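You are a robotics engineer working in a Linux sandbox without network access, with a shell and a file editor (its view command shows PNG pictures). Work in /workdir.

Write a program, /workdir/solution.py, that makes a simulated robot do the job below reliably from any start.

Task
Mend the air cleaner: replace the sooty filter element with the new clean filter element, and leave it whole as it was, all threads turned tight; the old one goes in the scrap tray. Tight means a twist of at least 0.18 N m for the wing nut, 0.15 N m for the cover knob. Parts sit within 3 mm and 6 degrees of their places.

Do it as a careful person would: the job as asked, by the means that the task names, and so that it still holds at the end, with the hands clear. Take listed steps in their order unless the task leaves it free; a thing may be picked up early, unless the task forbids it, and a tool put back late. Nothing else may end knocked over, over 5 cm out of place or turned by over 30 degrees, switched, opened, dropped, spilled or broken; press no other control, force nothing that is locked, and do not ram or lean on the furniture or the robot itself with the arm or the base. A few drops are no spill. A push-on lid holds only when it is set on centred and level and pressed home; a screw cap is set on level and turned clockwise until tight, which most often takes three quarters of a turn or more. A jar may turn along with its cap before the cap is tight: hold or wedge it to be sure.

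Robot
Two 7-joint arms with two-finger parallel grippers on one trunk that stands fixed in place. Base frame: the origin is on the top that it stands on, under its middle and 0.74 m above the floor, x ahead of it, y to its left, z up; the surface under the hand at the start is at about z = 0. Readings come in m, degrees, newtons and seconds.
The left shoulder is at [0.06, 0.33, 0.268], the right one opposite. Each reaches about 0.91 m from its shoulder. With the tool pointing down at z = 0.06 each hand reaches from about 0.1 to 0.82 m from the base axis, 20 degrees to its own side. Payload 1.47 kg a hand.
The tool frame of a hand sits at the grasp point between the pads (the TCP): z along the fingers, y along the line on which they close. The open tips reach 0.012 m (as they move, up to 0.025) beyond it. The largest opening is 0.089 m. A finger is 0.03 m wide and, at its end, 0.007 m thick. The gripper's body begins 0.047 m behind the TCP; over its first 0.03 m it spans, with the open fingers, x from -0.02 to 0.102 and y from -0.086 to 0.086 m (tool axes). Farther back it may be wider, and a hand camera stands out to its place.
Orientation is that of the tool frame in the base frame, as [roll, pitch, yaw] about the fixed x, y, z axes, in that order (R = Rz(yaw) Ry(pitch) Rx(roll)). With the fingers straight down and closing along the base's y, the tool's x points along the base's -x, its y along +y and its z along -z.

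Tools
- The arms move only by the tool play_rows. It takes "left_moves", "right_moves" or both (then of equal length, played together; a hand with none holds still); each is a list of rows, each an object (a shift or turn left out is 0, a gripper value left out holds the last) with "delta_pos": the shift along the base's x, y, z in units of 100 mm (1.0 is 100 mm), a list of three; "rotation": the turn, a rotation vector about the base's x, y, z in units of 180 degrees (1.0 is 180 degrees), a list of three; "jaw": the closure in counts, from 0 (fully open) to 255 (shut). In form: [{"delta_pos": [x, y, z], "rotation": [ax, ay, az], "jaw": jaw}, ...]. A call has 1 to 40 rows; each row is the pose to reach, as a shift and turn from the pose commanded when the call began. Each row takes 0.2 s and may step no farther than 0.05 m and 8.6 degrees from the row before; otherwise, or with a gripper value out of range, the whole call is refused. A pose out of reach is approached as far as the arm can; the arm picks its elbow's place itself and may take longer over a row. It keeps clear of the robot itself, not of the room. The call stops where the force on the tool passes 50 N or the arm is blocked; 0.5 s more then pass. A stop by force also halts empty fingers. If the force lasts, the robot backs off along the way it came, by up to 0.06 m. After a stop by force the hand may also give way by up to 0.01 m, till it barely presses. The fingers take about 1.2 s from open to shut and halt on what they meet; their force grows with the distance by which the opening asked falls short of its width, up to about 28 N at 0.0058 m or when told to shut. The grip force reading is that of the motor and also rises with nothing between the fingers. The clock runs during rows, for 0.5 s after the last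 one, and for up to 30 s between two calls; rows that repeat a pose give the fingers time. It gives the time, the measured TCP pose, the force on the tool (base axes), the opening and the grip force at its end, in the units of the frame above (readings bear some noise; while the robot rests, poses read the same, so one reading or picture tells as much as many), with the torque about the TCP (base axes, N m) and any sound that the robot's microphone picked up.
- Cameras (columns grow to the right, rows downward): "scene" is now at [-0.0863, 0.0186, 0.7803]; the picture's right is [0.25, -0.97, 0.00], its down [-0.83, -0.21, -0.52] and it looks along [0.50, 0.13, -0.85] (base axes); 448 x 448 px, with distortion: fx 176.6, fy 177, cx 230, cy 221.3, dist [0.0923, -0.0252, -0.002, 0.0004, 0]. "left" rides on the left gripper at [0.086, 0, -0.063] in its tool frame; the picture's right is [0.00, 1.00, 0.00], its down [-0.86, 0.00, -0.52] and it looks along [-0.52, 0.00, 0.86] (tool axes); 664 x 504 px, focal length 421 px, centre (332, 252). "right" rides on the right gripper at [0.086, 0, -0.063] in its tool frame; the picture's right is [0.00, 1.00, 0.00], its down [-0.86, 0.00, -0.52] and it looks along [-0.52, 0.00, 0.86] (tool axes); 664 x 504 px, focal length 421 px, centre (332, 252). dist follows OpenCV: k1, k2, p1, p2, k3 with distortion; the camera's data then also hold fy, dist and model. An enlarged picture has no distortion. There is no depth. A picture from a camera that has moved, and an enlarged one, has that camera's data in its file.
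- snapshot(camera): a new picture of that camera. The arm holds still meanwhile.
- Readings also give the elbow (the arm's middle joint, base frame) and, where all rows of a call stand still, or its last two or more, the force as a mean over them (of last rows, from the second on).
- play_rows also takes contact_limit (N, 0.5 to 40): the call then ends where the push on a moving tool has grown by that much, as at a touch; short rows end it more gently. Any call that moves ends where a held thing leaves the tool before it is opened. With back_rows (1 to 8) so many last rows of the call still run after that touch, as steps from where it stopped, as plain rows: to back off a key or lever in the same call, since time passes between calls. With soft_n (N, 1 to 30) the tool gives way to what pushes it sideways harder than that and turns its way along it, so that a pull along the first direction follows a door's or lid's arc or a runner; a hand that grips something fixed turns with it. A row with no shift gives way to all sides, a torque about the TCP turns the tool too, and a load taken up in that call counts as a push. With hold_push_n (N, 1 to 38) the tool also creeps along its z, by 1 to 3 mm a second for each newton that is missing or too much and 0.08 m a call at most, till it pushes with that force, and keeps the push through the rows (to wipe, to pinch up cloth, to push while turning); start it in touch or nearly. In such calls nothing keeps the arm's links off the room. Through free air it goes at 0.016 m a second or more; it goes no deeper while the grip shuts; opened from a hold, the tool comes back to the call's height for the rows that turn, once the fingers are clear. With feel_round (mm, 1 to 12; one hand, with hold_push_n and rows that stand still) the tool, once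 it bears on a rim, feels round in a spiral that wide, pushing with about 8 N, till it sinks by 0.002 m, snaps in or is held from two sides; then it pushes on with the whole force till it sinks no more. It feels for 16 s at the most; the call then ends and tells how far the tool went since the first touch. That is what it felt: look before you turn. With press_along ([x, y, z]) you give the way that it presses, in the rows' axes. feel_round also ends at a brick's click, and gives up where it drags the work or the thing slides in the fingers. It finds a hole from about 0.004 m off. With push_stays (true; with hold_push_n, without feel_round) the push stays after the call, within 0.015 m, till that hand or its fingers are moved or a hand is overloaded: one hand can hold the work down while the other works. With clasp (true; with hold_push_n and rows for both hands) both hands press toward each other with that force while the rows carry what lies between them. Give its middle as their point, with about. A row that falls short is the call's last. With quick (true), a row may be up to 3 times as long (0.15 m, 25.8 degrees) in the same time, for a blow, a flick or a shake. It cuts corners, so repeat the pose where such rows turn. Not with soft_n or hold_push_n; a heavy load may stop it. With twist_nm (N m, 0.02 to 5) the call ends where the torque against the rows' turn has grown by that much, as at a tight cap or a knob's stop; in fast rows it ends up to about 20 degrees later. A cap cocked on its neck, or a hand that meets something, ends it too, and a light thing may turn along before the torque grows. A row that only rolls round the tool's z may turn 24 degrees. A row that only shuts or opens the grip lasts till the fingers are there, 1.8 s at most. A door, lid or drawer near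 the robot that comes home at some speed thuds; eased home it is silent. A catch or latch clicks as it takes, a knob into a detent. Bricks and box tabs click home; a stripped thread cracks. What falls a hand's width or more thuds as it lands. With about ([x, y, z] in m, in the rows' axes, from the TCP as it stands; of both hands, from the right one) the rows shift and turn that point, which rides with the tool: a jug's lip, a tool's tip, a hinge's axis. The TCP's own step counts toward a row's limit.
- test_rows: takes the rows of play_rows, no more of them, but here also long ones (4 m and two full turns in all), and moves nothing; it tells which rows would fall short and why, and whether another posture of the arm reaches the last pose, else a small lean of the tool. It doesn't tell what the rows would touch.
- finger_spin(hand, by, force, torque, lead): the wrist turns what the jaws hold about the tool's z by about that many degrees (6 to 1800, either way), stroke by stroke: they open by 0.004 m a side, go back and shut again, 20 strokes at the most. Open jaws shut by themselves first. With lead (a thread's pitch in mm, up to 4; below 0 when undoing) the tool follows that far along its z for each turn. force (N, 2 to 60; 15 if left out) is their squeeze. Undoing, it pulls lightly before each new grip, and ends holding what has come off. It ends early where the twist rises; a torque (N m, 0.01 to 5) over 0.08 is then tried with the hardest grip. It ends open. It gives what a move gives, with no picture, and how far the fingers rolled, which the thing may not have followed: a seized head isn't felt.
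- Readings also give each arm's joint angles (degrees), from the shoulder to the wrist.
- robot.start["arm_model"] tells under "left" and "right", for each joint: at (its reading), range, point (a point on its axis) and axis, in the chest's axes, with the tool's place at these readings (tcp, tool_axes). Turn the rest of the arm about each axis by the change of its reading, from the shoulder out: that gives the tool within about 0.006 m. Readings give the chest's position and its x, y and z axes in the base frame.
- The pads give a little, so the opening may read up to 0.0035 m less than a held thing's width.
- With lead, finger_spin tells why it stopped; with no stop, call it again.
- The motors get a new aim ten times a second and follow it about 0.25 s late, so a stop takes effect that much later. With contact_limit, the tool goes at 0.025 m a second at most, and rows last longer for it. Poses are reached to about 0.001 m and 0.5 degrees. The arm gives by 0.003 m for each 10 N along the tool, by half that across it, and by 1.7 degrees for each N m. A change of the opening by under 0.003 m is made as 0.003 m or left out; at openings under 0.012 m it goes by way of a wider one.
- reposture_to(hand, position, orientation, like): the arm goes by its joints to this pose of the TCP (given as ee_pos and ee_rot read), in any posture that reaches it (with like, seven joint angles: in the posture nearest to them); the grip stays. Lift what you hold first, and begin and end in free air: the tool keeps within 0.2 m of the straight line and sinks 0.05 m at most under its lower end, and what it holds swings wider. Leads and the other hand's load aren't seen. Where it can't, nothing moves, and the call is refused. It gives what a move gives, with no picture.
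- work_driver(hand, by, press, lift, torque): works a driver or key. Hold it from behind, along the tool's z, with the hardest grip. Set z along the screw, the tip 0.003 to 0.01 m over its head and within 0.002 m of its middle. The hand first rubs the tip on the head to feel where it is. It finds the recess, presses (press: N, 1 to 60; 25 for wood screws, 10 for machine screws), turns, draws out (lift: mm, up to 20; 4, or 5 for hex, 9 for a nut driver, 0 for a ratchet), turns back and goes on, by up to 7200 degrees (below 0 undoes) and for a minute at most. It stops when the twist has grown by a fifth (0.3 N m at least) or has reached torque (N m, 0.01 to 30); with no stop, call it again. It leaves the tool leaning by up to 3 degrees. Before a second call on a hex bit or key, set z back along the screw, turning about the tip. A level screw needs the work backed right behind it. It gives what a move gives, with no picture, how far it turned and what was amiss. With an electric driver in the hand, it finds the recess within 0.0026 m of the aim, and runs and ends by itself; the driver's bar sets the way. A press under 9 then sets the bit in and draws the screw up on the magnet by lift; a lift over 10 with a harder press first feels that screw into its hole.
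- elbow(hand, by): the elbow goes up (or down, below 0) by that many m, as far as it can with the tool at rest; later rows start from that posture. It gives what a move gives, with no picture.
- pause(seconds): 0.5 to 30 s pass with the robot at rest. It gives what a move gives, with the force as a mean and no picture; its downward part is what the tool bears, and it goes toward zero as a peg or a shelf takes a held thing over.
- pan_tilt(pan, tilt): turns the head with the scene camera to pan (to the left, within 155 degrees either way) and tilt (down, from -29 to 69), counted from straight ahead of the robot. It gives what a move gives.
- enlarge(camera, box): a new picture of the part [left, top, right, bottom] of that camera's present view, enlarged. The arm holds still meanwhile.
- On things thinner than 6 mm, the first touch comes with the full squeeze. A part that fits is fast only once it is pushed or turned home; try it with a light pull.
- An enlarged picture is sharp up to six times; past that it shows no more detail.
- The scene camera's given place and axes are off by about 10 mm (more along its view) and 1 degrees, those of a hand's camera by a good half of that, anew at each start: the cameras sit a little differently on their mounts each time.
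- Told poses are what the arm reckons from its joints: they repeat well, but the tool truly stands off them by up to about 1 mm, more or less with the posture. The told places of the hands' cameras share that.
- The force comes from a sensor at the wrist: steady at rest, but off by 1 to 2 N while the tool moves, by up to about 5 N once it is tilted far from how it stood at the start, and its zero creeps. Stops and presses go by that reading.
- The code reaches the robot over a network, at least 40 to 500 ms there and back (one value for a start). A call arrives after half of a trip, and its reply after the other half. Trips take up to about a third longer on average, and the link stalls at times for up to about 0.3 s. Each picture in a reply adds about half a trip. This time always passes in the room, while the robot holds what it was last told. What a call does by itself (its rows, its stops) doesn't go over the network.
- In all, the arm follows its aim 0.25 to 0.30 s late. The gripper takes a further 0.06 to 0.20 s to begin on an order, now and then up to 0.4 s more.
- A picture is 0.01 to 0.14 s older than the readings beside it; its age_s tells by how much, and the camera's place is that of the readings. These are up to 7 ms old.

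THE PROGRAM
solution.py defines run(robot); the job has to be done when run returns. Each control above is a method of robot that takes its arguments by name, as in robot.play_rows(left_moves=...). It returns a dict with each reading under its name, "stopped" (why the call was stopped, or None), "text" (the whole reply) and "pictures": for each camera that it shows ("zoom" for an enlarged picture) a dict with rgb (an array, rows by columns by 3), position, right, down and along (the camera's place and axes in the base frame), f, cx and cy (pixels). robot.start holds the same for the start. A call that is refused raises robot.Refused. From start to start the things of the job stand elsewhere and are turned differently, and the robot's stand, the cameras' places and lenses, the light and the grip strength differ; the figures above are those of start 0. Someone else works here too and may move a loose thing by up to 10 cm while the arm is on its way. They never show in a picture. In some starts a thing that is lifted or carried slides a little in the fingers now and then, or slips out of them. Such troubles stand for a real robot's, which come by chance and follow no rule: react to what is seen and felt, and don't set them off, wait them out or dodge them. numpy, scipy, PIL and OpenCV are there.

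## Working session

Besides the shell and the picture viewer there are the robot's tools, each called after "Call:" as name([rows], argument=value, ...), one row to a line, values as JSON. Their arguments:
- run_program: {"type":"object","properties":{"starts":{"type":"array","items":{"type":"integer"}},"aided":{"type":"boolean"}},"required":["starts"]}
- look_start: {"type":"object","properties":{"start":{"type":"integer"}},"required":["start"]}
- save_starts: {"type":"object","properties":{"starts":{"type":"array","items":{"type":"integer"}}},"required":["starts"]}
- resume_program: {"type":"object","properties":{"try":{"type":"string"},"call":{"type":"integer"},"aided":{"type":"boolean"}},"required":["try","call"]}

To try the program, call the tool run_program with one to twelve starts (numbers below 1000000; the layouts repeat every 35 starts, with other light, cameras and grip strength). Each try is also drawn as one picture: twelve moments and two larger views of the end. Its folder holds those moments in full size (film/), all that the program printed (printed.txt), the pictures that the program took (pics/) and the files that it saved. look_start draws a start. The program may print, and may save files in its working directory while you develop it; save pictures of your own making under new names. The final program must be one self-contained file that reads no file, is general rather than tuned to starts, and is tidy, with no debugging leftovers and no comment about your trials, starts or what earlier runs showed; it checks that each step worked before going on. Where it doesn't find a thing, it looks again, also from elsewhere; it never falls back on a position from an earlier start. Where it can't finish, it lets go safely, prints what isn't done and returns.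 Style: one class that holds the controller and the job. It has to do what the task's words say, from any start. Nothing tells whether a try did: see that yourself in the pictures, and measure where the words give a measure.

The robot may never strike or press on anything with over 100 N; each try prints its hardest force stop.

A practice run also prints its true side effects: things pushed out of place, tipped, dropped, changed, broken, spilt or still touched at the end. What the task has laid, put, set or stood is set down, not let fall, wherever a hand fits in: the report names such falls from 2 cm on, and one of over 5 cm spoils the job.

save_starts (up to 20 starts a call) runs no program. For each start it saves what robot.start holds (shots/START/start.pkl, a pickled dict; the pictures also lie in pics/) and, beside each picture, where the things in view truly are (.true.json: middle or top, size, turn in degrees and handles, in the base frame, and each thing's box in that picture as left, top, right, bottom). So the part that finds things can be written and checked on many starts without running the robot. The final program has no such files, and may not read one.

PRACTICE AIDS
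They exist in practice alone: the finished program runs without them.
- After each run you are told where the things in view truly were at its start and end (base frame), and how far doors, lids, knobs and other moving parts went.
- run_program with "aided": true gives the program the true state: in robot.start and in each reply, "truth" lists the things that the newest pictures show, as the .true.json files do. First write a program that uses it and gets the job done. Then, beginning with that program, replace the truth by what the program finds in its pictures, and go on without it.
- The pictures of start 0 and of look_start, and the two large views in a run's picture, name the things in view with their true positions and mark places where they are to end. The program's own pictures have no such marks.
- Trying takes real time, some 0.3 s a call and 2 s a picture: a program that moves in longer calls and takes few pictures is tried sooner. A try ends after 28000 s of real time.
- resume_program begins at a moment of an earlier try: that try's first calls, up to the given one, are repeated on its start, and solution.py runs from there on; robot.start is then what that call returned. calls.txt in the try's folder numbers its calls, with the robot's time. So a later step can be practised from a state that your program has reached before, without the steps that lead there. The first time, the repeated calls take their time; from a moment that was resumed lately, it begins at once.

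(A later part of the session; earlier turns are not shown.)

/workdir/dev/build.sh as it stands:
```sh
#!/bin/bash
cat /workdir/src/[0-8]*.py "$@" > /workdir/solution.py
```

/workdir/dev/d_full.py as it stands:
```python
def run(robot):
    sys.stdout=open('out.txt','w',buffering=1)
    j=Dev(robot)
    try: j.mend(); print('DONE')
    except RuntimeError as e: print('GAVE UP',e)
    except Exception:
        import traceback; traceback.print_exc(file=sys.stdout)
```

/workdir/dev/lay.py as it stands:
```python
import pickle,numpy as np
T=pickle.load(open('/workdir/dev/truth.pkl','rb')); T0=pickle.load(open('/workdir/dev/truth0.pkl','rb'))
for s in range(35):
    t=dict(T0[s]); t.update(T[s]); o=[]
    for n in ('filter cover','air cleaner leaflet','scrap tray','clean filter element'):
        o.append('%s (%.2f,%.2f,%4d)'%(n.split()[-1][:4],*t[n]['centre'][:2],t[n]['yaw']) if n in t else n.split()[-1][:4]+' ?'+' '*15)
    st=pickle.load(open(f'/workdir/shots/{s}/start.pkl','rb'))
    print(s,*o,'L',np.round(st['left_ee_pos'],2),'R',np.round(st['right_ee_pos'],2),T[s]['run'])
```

```bash
cd /workdir; dev/build.sh dev/d_log.py dev/d_full.py; python3 dev/lay.py | cut -c1-150; cat dev/diag.py; cd dev; OMP_NUM_THREADS=1 timeout 500 python3 plan.py 19 22 33 27
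```

```text
0 cove (0.15,-0.03, -90) leaf (0.43,-0.03, -94) tray (0.17,0.20, -99) elem (0.01,0.19, 116) L [0.37 0.46 0.47] R [0.39 0.04 0.36] 017_start0
1 cove (0.15,0.17, -90) leaf (0.37,0.15, -71) tray (0.29,0.54,-105) elem (-0.01,0.48, 141) L [0.35 0.45 0.44] R [ 0.33 -0.33  0.36] 017_start1
2 cove (0.15,-0.03, -90) leaf (0.41,-0.01, -79) tray (0.22,0.36, -94) elem (0.02,0.18,-140) L [0.37 0.5  0.38] R [0.32 0.05 0.38] 018_start2
3 cove (0.15,-0.03, -90) leaf (0.42,-0.11, -76) tray (0.27,0.28, -85) elem (0.09,0.15, -56) L [0.34 0.36 0.43] R [0.32 0.05 0.37] 018_start3
4 cove (0.10,-0.12,  90) leaf ?                tray (0.08,-0.51,  77) elem (0.20,-0.30,-138) L [ 0.38 -0.07  0.38] R [ 0.34 -0.42  0.39] 017_start4
5 cove (0.12,0.12,-135) leaf (0.27,-0.07,-128) tray (0.46,0.30,-107) elem (0.01,0.21, -63) L [0.39 0.52 0.4 ] R [0.32 0.03 0.4 ] 017_start5
6 cove (0.10,0.18,  90) leaf ?                tray (0.21,-0.21,  70) elem (0.23,0.02, 167) L [0.3  0.25 0.47] R [ 0.46 -0.07  0.44] 018_start6
7 cove (0.40,-0.12,  90) leaf (0.24,-0.05,  87) tray (0.45,-0.43, 114) elem (0.51,-0.21,-105) L [ 0.39 -0.    0.44] R [ 0.3  -0.35  0.4 ] 017_start7
8 cove (0.10,0.18,  90) leaf ?                tray (0.19,-0.09,-127) elem (0.24,0.20,  78) L [0.39 0.41 0.41] R [0.32 0.04 0.41] 018_start8
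9 cove (0.05,0.13,  90) leaf ?                tray (0.18,-0.02, -40) elem (0.14,-0.16, 173) L [0.37 0.27 0.46] R [ 0.39 -0.05  0.44] 017_start9
10 cove (0.15,-0.13, -90) leaf (0.39,-0.22, -74) tray (0.16,0.13, -85) elem (0.02,0.16,  83) L [0.36 0.16 0.39] R [ 0.37 -0.13  0.43] 018_start10
11 cove (0.15,0.07, -90) leaf (0.40,-0.04, -99) tray (0.21,0.35, -87) elem (0.05,0.20,  31) L [0.36 0.48 0.43] R [0.38 0.07 0.39] 018_start11
12 cove (0.10,-0.12,  90) leaf ?                tray (0.06,-0.52, 111) elem (0.20,-0.32,  79) L [ 0.31 -0.06  0.43] R [ 0.4  -0.5   0.38] 018_start12
13 cove (0.05,0.13,  90) leaf ?                tray (0.00,-0.15,  98) elem (0.18,0.03,-131) L [0.39 0.44 0.4 ] R [0.39 0.   0.41] 017_start13
14 cove (0.09,0.09,-135) leaf (0.24,-0.11,-122) tray (0.42,0.30,-159) elem (0.23,0.23, 134) L [0.3  0.42 0.45] R [0.39 0.   0.42] 018_start14
15 cove (0.05,-0.17,  90) leaf ?                tray (0.03,-0.57, 102) elem (0.18,-0.47,  60) L [ 0.32 -0.03  0.44] R [ 0.4  -0.46  0.44] 017_start15
16 cove (0.15,-0.03, -90) leaf (0.40,-0.08, -74) tray (0.23,0.37,-109) elem (0.02,0.21, 133) L [0.32 0.42 0.38] R [0.39 0.01 0.39] 018_start16
17 cove (0.10,0.18,  90) leaf ?                tray (0.18,-0.12, -99) elem (0.20,0.05,-112) L [0.38 0.51 0.46] R [0.39 0.06 0.34] 018_start17
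18 cove (0.05,-0.17,  90) leaf ?                tray (0.03,-0.57,  71) elem (0.20,-0.31, -22) L [ 0.39 -0.03  0.37] R [ 0.37 -0.47  0.4 ] 018_start18
19 cove (0.40,-0.12,  90) leaf (0.20,0.00,  83) tray (0.36,-0.38,  56) elem (0.53,-0.40,  47) L [ 0.39 -0.02  0.36] R [ 0.38 -0.52  0.37] 018_start19
20 cove (0.10,0.18,  90) leaf ?                tray (0.17,-0.07, 167) elem (0.25,0.11, -64) L [0.42 0.49 0.36] R [0.31 0.06 0.41] 019_start20
21 cove (0.05,-0.17,  90) leaf ?                tray (0.21,-0.40,  73) elem (0.20,-0.14, 105) L [ 0.32 -0.02  0.47] R [ 0.33 -0.37  0.41] 019_start21
22 cove (0.40,0.18,  90) leaf (0.24,0.15,  90) tray (0.30,-0.22,  88) elem (0.48,0.02,  57) L [0.35 0.17 0.42] R [ 0.37 -0.13  0.46] 019_start22
23 cove (0.10,-0.17,  90) leaf ?                tray (0.20,-0.57,  96) elem (0.20,-0.30,-126) L [ 0.32 -0.02  0.44] R [ 0.37 -0.39  0.42] 019_start23
24 cove (0.15,-0.03, -90) leaf (0.44,0.07, -87) tray (0.23,0.25,-113) elem (0.06,0.18, 130) L [0.32 0.47 0.42] R [0.32 0.01 0.45] 019_start24
25 cove (0.05,-0.17,  90) leaf ?                tray (0.07,-0.52,  92) elem (0.20,-0.28,  75) L [ 0.32 -0.04  0.42] R [ 0.38 -0.53  0.42] 019_start25
26 cove (0.35,0.13,  90) leaf (0.19,0.01,  88) tray (0.44,-0.17, -73) elem (0.38,0.01,   2) L [0.36 0.16 0.38] R [ 0.36 -0.16  0.38] 019_start26
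27 cove (0.40,0.08,  90) leaf (0.23,0.10,  88) tray (0.25,-0.31, 108) elem (0.57,-0.02,-118) L [0.38 0.08 0.46] R [ 0.36 -0.16  0.45] 019_start27
28 cove (0.15,-0.03, -90) leaf (0.45,0.01, -98) tray (0.20,0.30, -71) elem (0.06,0.18, -68) L [0.36 0.43 0.37] R [0.39 0.02 0.42] 019_start28
29 cove (0.10,0.18,  90) leaf ?                tray (0.13,-0.05,  92) elem (0.26,-0.12, 179) L [0.35 0.3  0.4 ] R [ 0.39 -0.01  0.43] 019_start29
30 cove (0.05,0.13,  90) leaf ?                tray (0.05,-0.16,  96) elem (0.22,-0.12,  75) L [0.37 0.12 0.44] R [ 0.34 -0.2   0.44] 019_start30
31 cove (0.15,0.07, -90) leaf (0.41,0.01, -89) tray (0.22,0.33, -85) elem (0.00,0.20, 119) L [0.35 0.37 0.41] R [0.39 0.02 0.38] 019_start31
32 cove (0.05,-0.17,  90) leaf ?                tray (0.10,-0.57, 101) elem (0.19,-0.29,  26) L [ 0.32 -0.01  0.46] R [ 0.37 -0.39  0.4 ] 020_start32
33 cove (0.40,0.08,  90) leaf (0.21,-0.05,  97) tray (0.45,-0.32, 117) elem (0.51,-0.07,  20) L [0.37 0.12 0.37] R [ 0.33 -0.22  0.44] 020_start33
34 cove (0.15,-0.13, -90) leaf (0.46,-0.19, -91) tray (0.18,0.09, 118) elem (0.01,0.09,   1) L [0.38 0.09 0.4 ] R [ 0.32 -0.23  0.46] 020_start34
from plan import *
def parts(j,hand,postures,tb,ignore):
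    centres,radii,link=j.balls(hand,postures,tb); centres=centres.astype('f4'); low,high=j.arms[hand]['range'].T; G={}
    g=np.minimum(postures-low,high-postures)*[0.1,0.1,0.1,0.2,0.1,0.1,0.1]-0.002
    for k in range(7): G['j%d'%(k+1)]=g[:,k]
    names=['mast%d'%k for k in range(4)]+[n for n in j.things if n not in ignore for _ in j.boxes_of(n)]
    for n,box in zip(names,j.room(ignore)):
        d=j.box_distance(centres,box)-radii
        for L in range(2,8): G['%s-L%d'%(n[:5],L)]=np.minimum(G.get('%s-L%d'%(n[:5],L),9),d[:,link==L].min(1))
    for L in (5,6,7):
        for K in range(4): G['self%d-L%d'%(K,L)]=j.ball_gaps(centres[:,link==L],radii[link==L],centres[:,link==K],radii[link==K])
    o,r,l=j.balls_now(j.other(hand))
    for L in range(2,8):
        for K in range(4): G['oth%d-L%d'%(K,L)]=j.ball_gaps(centres[:,link==L],radii[link==L],o[l==K].astype('f4'),r[l==K])
    limbs=(link>=2)&(link<7); G['floor']=(centres[:,limbs,2]-radii[limbs]).min(1)-0.1
    return G
def diag(j,hand,P,tb,ig):
    arm=j.arms[hand]; keep=arm['range'].copy(); arm['range']=keep+[-0.6,0.6]
    q,idx=j.postures_at(hand,P[:,0],max(30,300//len(P))); arm['range']=keep
    if not len(q): return 'no IK'
    track=[q]; paths=P[idx]; err=0
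    for a,b in zip(paths.transpose(1,0,2),paths.transpose(1,0,2)[1:]):
        for sh in np.arange(1,9)/8:
            for _ in range(2): q,e=j.step_towards(hand,q,a+sh*(b-a))
            track.append(q); err=np.maximum(err,e)
    G={k:v.reshape(len(track),-1).min(0) for k,v in parts(j,hand,np.concatenate(track),tb,ig).items()}; G['ikerr']=0.05-err*10
    m=np.min(list(G.values()),0); b=m.argmax(); o=sorted(G,key=lambda k:G[k][b])[:3]
    return ' '.join('%s %.0f'%(k,G[k][b]*1000) for k in o)
if __name__=='__main__':
  for s in (map(int,sys.argv[1:]) if sys.argv[1:] else range(35)):
    r=M(s); j=J(r); j.s=s; j.notes=[]; j.placed=[]; j.survey()
    for name in ('nut','sleeve','new element','tray'):
        if name=='tray': P=j.drop_paths('old element',j.tray_poses()); ig=('tray',); nm='old element'
        else: P=j.grasp_paths(name,j.place_of(name),name in j.stack); ig=('cleaner',) if name in j.stack else (name,); nm=name
        o=[diag(j,h,P,j.hand_balls(S.PARTS[nm]['opening']),ig) for h in S.SIDE]
        if max(float(x.split()[1]) if x!='no IK' else -99 for x in o)<14: print('%2d %-4s'%(s,name[:4]),P[0,0,:2].round(2),'L: %-50s R: %s'%tuple(o),flush=True)
19 cpu 13 t 91 rep 2 cal r [(-60, np.float64(0.32)), (90, np.float64(0.32)), (180, np.float64(0.24))] r:kno r:cov NONE !!r:nut NONE !!r:nut NONE !!r:nut NONE !!r:nut NONE !!r:nut NONE !!r:nut NONE !!r:nut NONE !!r:nut NONE !!r:nut NONE !!r:nut GAVE UP the nut could not be moved to its place
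22 cpu 9 t 360 rep 3 cal l [(0, np.float64(0.32)), (-120, np.float64(0.32)), (-60, np.float64(0.24))] l:kno l:cov l:nut l:pla l:sle l:old l:new l:sle l:pla l:nut l:cov l:kno
33 cpu 8 t 369 rep 3 cal r [(120, np.float64(0.32)), (0, np.float64(0.32)), (-90, np.float64(0.24))] r:kno r:cov r:nut r:pla r:sle r:old r:new r:sle r:pla r:nut r:cov r:kno
27 cpu 9 t 371 rep 3 cal l [(-30, np.float64(0.32)), (-150, np.float64(0.32)), (90, np.float64(0.24))] l:kno l:cov l:nut l:pla l:sle l:old l:new l:sle l:pla l:nut l:cov l:kno
```

Call:
run_program(starts=[7,22,33,27], aided=true)

```text
start 7: the program ran to its end; ended at 494 s after 280 calls; force stops 0; side effects: none; picture: runs/023_start7/film.png
truly, at the start (base frame, m): clean filter element middle [0.512, -0.208, 0.024], turned -105.0 degrees; filter cover middle [0.4, -0.12, 0.123], turned 90.0 degrees; cover knob middle [0.4, -0.12, 0.176], turned 90.0 degrees; scrap tray top [0.45, -0.435, 0.004], turned 114.0 degrees; air cleaner leaflet middle [0.202, -0.032, 0.133], turned 78.0 degrees; scrap tray middle [0.45, -0.435, 0.013], turned 114.0 degrees
truly, at the end (base frame, m): clean filter element middle [0.512, -0.208, 0.024], turned -105.0 degrees; foam sleeve middle [0.579, -0.348, 0.021], turned 135.0 degrees; filter plate middle [0.31, -0.558, 0.007], turned -45.0 degrees; filter cover middle [0.449, 0.08, 0.045], turned 90.0 degrees; wing nut middle [0.538, -0.051, 0.01], turned -152.0 degrees; cover knob middle [0.37, -0.279, 0.009], turned -180.0 degrees; sooty filter element middle [0.449, -0.433, 0.028], turned 114.0 degrees; scrap tray top [0.45, -0.435, 0.004], turned 114.0 degrees; scrap tray middle [0.45, -0.435, 0.013], turned 114.0 degrees

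start 22: the program ran to its end; ended at 774 s after 418 calls; force stops 0; side effects: none; picture: runs/023_start22/film.png
truly, at the start (base frame, m): clean filter element middle [0.483, 0.021, 0.024], turned 57.0 degrees; filter cover middle [0.4, 0.18, 0.123], turned 90.0 degrees; cover knob middle [0.4, 0.18, 0.176], turned 90.0 degrees; scrap tray top [0.3, -0.217, 0.004], turned 88.0 degrees; air cleaner leaflet middle [0.228, 0.148, 0.133], turned 93.0 degrees
truly, at the end (base frame, m): clean filter element middle [0.4, 0.18, 0.102], turned 90.0 degrees; foam sleeve middle [0.541, 0.507, 0.021], turned 52.0 degrees; filter plate middle [0.331, 0.47, 0.007], turned 90.0 degrees; filter cover middle [0.44, 0.38, 0.045], turned 44.0 degrees; wing nut middle [0.57, 0.15, 0.01], turned -108.0 degrees; cover knob middle [0.529, 0.241, 0.009], turned -105.0 degrees; sooty filter element middle [0.3, -0.218, 0.028], turned 63.0 degrees; scrap tray top [0.3, -0.217, 0.004], turned 88.0 degrees

start 33: the program ran to its end; ended at 692 s after 396 calls; force stops 0; side effects: cleaner foam is still touched; picture: runs/023_start33/film.png
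truly, at the start (base frame, m): clean filter element middle [0.513, -0.066, 0.024], turned 20.0 degrees; filter cover middle [0.4, 0.08, 0.123], turned 90.0 degrees; cover knob middle [0.4, 0.08, 0.176], turned 90.0 degrees; scrap tray top [0.454, -0.316, 0.004], turned 117.0 degrees; air cleaner leaflet middle [0.194, -0.044, 0.133], turned 92.0 degrees
truly, at the end (base frame, m): clean filter element middle [0.4, 0.08, 0.102], turned 90.0 degrees; foam sleeve middle [0.298, 0.268, 0.097], turned 46.0 degrees; filter plate middle [0.309, -0.42, 0.007], turned 91.0 degrees; filter cover middle [0.57, -0.209, 0.045], turned 45.0 degrees; wing nut middle [0.528, 0.08, 0.01], turned -107.0 degrees; cover knob middle [0.369, -0.11, 0.009], turned -44.0 degrees; sooty filter element middle [0.455, -0.317, 0.028], turned 117.0 degrees; scrap tray top [0.455, -0.316, 0.004], turned 117.0 degrees; air cleaner leaflet middle [0.194, -0.044, 0.133], turned 92.0 degrees

start 27: the program ran to its end; ended at 678 s after 310 calls; force stops 0; side effects: none; picture: runs/023_start27/film.png
truly, at the start (base frame, m): clean filter element middle [0.568, -0.024, 0.024], turned -118.0 degrees; filter cover middle [0.4, 0.08, 0.123], turned 90.0 degrees; cover knob middle [0.4, 0.08, 0.176], turned 90.0 degrees; scrap tray top [0.252, -0.307, 0.004], turned 108.0 degrees; air cleaner leaflet middle [0.217, 0.087, 0.133], turned 92.0 degrees
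truly, at the end (base frame, m): clean filter element middle [0.568, -0.024, 0.024], turned -118.0 degrees; foam sleeve middle [0.349, 0.41, 0.021], turned 135.0 degrees; filter plate middle [0.569, 0.229, 0.007], turned 135.0 degrees; filter cover middle [0.429, 0.28, 0.045], turned 45.0 degrees; wing nut middle [0.4, -0.08, 0.01], turned -154.0 degrees; cover knob middle [0.53, 0.12, 0.009], turned -135.0 degrees; sooty filter element middle [0.241, -0.316, 0.027], turned -56.0 degrees; scrap tray top [0.251, -0.307, 0.004], turned 108.0 degrees
```

```bash
cd /workdir; cut -c1-230 runs/023_start7/out.txt | head -330 | grep -v "^\[[0-9 ]*\]    play" | head -150
```

```text
[1 4]    repo l 0  [ 0.3916 -0.0023  0.4373 -0.3   ] w 0.0888 0.0 F [ 0.2 -0.1 -0.1] Tz -0.01 q [40  3  6 79  0 98 45] 
[3 6]    look 0 left [ 0.3917 -0.0023  0.4374 -0.3     0.2   ]
[4 11]    repo r 0  [  0.3031  -0.35     0.3979 -40.8   ] w 0.0888 0.1 F [0.1 0.2 0.1] Tz 0.01 q [ 72 -63 -31 121 -30 114  84] 
[6 12]    look 1 right [  0.3032  -0.35     0.3979 -40.7     -0.    ]
[6 12] search cleaner 4 [ 0.3964 -0.1277  0.     90.    ] 0.74 err [-3.6 -7.7 -0.  -0. ]  0.3s
[6 12] search leaflet 4 [ 0.204 -0.016  0.    76.   ] 0.62 err [ 2. 16.  0. -2.]  0.6s
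[7 15]    repo r 0  [  0.2394  -0.6204   0.4599 -25.    ] w 0.0888 0.1 F [0.3 0.1 0.1] Tz 0.0 q [ 37 -50 -44  95 -38 120   9] 
[9 16]    look 2 right [  0.2398  -0.6202   0.4599 -25.      -0.    ]
[10 19]    repo l 0  [ 0.2395  0.6199  0.4597 59.8   ] w 0.0888 0.0 F [ 0.3 -0.1 -0.1] Tz 0.0 q [-52 -21  -4  99  -2 102   3] 
[12 20]    look 3 left [ 0.2399  0.6199  0.4597 59.8    -0.2   ]
[13 23]    repo l 0  [ 0.52    0.1405  0.4801 10.1   ] w 0.0888 0.0 F [0. 0. 0.] Tz 0.0 q [ 18  15   6  56  -2 110  34] 
[15 24]    look 4 left [ 0.52    0.1405  0.4801 10.1    -0.    ]
[16 29]    repo l 0  [ 0.1701 -0.0003  0.4801 90.    ] w 0.0888 0.0 F [ 0.   0.  -0.1] Tz -0.01 q [ 58 -18  10  92   3 105 158] 
[18 30]    look 5 left [ 0.1701 -0.0002  0.48   90.     -0.    ]
[19 34]    repo l 0  [ 0.2397  0.6204  0.46   60.    ] w 0.0888 0.1 F [0.2 0.  0. ] Tz -0.01 q [-58 -21   0  99   0 102   2] 
[20 36]    repo r 0  [ 0.5204 -0.1395  0.4792 -9.8   ] w 0.0888 0.1 F [ 0.2  0.6 -0.2] Tz 0.0 q [ 39  16 -23  55   6 110  29] 
[22 37]    look 6 right [ 0.5202 -0.1395  0.48   -9.9    -0.    ]
[23 41]    repo r 0  [  0.1702  -0.0001   0.4798 -89.8   ] w 0.0888 0.1 F [ 0.3  0.6 -0.1] Tz 0.0 q [ 65 -18   5  93   2 105 160] 
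[25 42]    look 7 right [  0.1702  -0.0001   0.4796 -89.8     -0.    ]
[25 42] search cleaner 10 [ 0.3964 -0.12    0.     90.    ] 0.75 err [-3.6 -0.  -0.  -0. ]  0.9s
[25 42] search leaflet 10 [ 0.196 -0.032  0.    76.   ] 0.93 err [-6.  0.  0. -2.]  1.6s
[25 42] search tray 10 [  0.4527  -0.4364   0.     102.    ] 0.87 err [  2.7  -1.4   0.  -12. ] (old) 1.9s
[25 42] search new element 10 [ 0.5091 -0.2091  0.     66.    ] 0.76 err [-2.9 -1.1  0.  -9. ]  1.8s
[28 53] approach right 3 -> 2 11.6s
[31 59] approach right 48 -> 32 7.2s
[33 60]    look 8 right [   0.4413   -0.1808    0.3205 -120.1      -0.    ]
[34 64] approach right 48 -> 0 3.4s
[36 66]    look 9 right [ 0.4269 -0.1907  0.3207 -0.3    -0.    ]
[37 70] approach right 48 -> 17 4.5s
[39 71]    look 10 right [  0.3819  -0.0935   0.3202 120.1     -0.1   ]
[39 71] measure cleaner shift [  1.1  -5.2 -10.3  -0.7   0.4  -0.5] merit 0.84 err [ 1.2  1.4 -0.  -0.7]  1.0s
[39 71] measure cleaner shift [-1.9 -4.4 -9.1 -0.8 -0.2 -0.1] merit 0.83 err [ 0.7 -2.  -0.  -0.8]  0.9s
[39 71] measure cleaner shift [-0.5 -5.6 -9.4 -0.7  0.1  0.2] merit 0.86 err [ 2.1 -0.5 -0.  -0.7]  1.1s
[39 71] measure cleaner shift [-0.1 -0.5 -0.1 -0.   0.1 -0.2] merit 0.86 err [ 1.3 -0.5 -0.  -0.1]  0.1s
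[39 71] measure cleaner shift [-0.5 -0.   0.1 -0.1  0.1 -0. ] merit 0.83 err [ 1.  -0.8 -0.  -0.2]  0.1s
[39 71] measure cleaner shift [ 0.2  0.2 -0.1 -0.1  0.   0. ] merit 0.83 err [ 0.8 -0.2 -0.  -0.2]  0.1s
[41 82] approach right 6 -> 3 8.6s
[44 85]    look 11 right [  0.4001  -0.1208   0.2397 -90.1     -0.    ]
[44 85] measure cleaner shift [-0.3 -0.1  0.2 -0.1  0.   0. ] merit 0.91 err [ 1.1 -0.6 -0.  -0.1]  0.1s
[44 85] measure knob shift [-0.1  0.   0.4  0.1  0.   0. ] merit 0.85 err [ 1.  -0.7  0.4 -0. ]  0.1s
[102 201] approach right 48 -> 16 4.5s
[104 202]    look 12 right [ 0.3699 -0.2796  0.2371  0.2     0.1   ]
[104 202] measure knob shift [ 0.5 -0.2 -1.5  0.3  0.5 -0. ] merit 0.77 err [ 1.2 -0.7  0.1 -0.5]  0.3s
[113 214]    look 13 right [ 0.3699 -0.2797  0.1087 -0.3    -0.3   ]
[113 214] measure knob shift [-1.5 -0.   0.2  0.   0.   0. ] merit 0.76 err [ 1.5 -1.   0.2  0. ]  0.2s
[115 218] approach right 8 -> 5 2.9s
[118 221]    look 14 right [  0.4019  -0.1203   0.304  -45.2     -0.1   ]
[118 221] measure cleaner shift [ 0.2 -0.   0.3  0.   0.   0. ] merit 0.83 err [ 1.1 -0.5 -0.  -0.1]  0.1s
[118 221] measure cover shift [-0.1 -0.2 -0.3 -0.1  0.1 -0.1] merit 0.86 err [ 1.2 -0.5 -0.3 -0.2]  0.1s
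[125 235] approach right 48 -> 7 3.4s
[127 236]    look 15 right [  0.4487   0.0799   0.3019 -45.1      0.3   ]
[127 236] measure cover shift [ 0.4  0.  -0.2  0.2 -0.5  0. ] merit 0.80 err [ 1.2 -0.4  0.7  0.1]  1.1s
[136 248]    look 16 right [  0.4499   0.0802   0.1715 -45.2     -0.    ]
[136 248] measure cover shift [-0.1  0.3  0.2  0.1  0.   0. ] merit 0.85 err [ 0.7 -0.1  0.2  0.1]  0.3s
[138 252] approach right 2 -> 1 2.6s
[141 254]    look 17 right [  0.4008  -0.1207   0.2405 -90.1      0.1   ]
[141 254] measure cleaner shift [-0.2  0.2  0.1 -0.   0.   0. ] merit 0.92 err [ -48.1 -200.6    0.    -0.1]  0.1s
[141 254] measure nut shift [-0.  -0.  -0.1 -0.7  0.   0. ] merit 0.57 err [ 0.9 -0.7 -0.1 -0.8]  0.1s
[199 373] approach right 48 -> 1 6.3s
[201 374]    look 18 right [ 0.5408 -0.0499  0.2383 45.     -0.1   ]
[201 374] measure nut shift [ 1.7 -0.   0.8 -1.9 -0.5 -0. ] merit 0.45 err [ 2.2  0.4  1.1 17.1]  0.3s
[210 386]    look 19 right [ 0.5388 -0.0512  0.1076 47.      0.2   ]
[210 386] measure nut shift [  1.8   0.5   0.1 -15.6   0.    0. ] merit 0.65 err [ 1.1 -0.6  0.1  1.4]  0.5s
[212 390] approach right 8 -> 7 5.0s
[215 392]    look 20 right [ 0.4011 -0.1209  0.2428 45.1     0.1   ]
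[215 392] measure cleaner shift [ 0.6 -0.4  0.4 -0.1  0.   0. ] merit 0.91 err [ -47.7 -200.     0.    -0.2]  0.1s
[215 392] measure plate shift [ 0.4 -0.1  0.1  0.4  0.3  0.4] merit 0.92 err [1.4 0.4 0.1 0.2]  0.1s
[222 406] approach right 48 -> 22 9.0s
[224 407]    look 21 right [  0.31    -0.56     0.2406 -90.2     -0.2   ]
[224 407] measure plate shift [ 0.4  0.  -0.1  0.5  0.7  0. ] merit 0.89 err [-0.1 -2.2  0.   0.3] tilt 1 1.1s
[233 419]    look 22 right [  0.3102  -0.5593   0.1111 -90.5     -0.2   ]
[233 419] measure plate shift [ 0.2  0.4 -0.  -0.1  0.   0. ] merit 0.93 err [ 0.4 -1.8 -0.  -0.1]  0.3s
[235 425] approach right 2 -> 1 5.2s
[238 428]    look 23 right [  0.4008  -0.1199   0.2602 -89.9      0.1   ]
[238 428] measure cleaner shift [-0.4  0.3  0.3  0.1  0.   0. ] merit 0.91 err [ -48.  -200.5    0.    -0.1]  0.1s
[238 428] measure sleeve shift [ 0.  -0.   0.8  0.  -0.3  0. ] merit 0.93 err [ 1.  -0.5  0.8 -0.1]  0.1s
[246 446] approach right 48 -> 39 17.4s
[248 447]    look 24 right [  0.5796  -0.3503   0.2589 -45.3     -0.2   ]
[248 447] measure sleeve shift [ 0.5 -0.1  0.2  0.4  0.5 -0. ] merit 0.92 err [ 1.8 -1.6  1.1  0.1]  1.2s
[257 459]    look 25 right [  0.5802  -0.3495   0.1289 -45.3     -0.    ]
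[257 459] measure sleeve shift [ 0.2 -0.7  0.7  0.1  0.   0. ] merit 0.96 err [ 1.3 -1.3  0.7  0.1]  0.2s
[259 463] approach right 2 -> 1 5.6s
[262 466]    look 26 right [  0.4003  -0.1207   0.2683 -90.4     -0.2   ]
[262 466] measure cleaner shift [-0.3 -0.1  0.4  0.   0.   0. ] merit 0.85 err [ -47.9 -200.7    0.    -0.1]  0.1s
[262 466] measure old element shift [ 0.3 -0.  -0.1  0.  -0.5 -0.1] merit 0.89 err [ 1.  -0.6 -0.1 -0.1]  0.1s
[269 481] approach right 10 -> 0 5.1s
[271 482]    look 27 right [  0.4533  -0.4363   0.2697 -78.       0.1   ]
[271 482] measure old element shift [ 1.1  0.1  0.  -0.2  0.  -0. ] merit 0.87 err [ 0.6 -2.3 -0.3 -0.2]  1.2s
[271 482] measure tray shift [ 1.5  2.1 -0.6 11.7  0.   0. ] merit 0.85 err [ 0.3 -0.3 -0.6 -0.3]  0.1s
[280 494]    look 28 right [  0.4494  -0.4344   0.14   -66.      -0.    ]
[280 494] measure old element shift [0.3 0.4 0.1 0.2 0.  0. ] merit 0.81 err [ 0.9 -2.2  0.1 -0.1]  0.3s
[280 494] approach right 2 -> None 0.2s
[280 494] approach right 2 -> None 0.1s
[280 494] approach right 2 -> None 0.2s
[280 494] approach right 2 -> None 0.1s
[280 494] approach right 2 -> None 0.1s
[280 494] approach right 2 -> None 0.1s
[280 494] approach right 2 -> None 0.1s
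[280 494] approach right 2 -> None 0.1s
[280 494] approach right 2 -> None 0.1s
[280 494] approach right 2 -> None 0.1s
GAVE UP the new element could not be moved to its place
```

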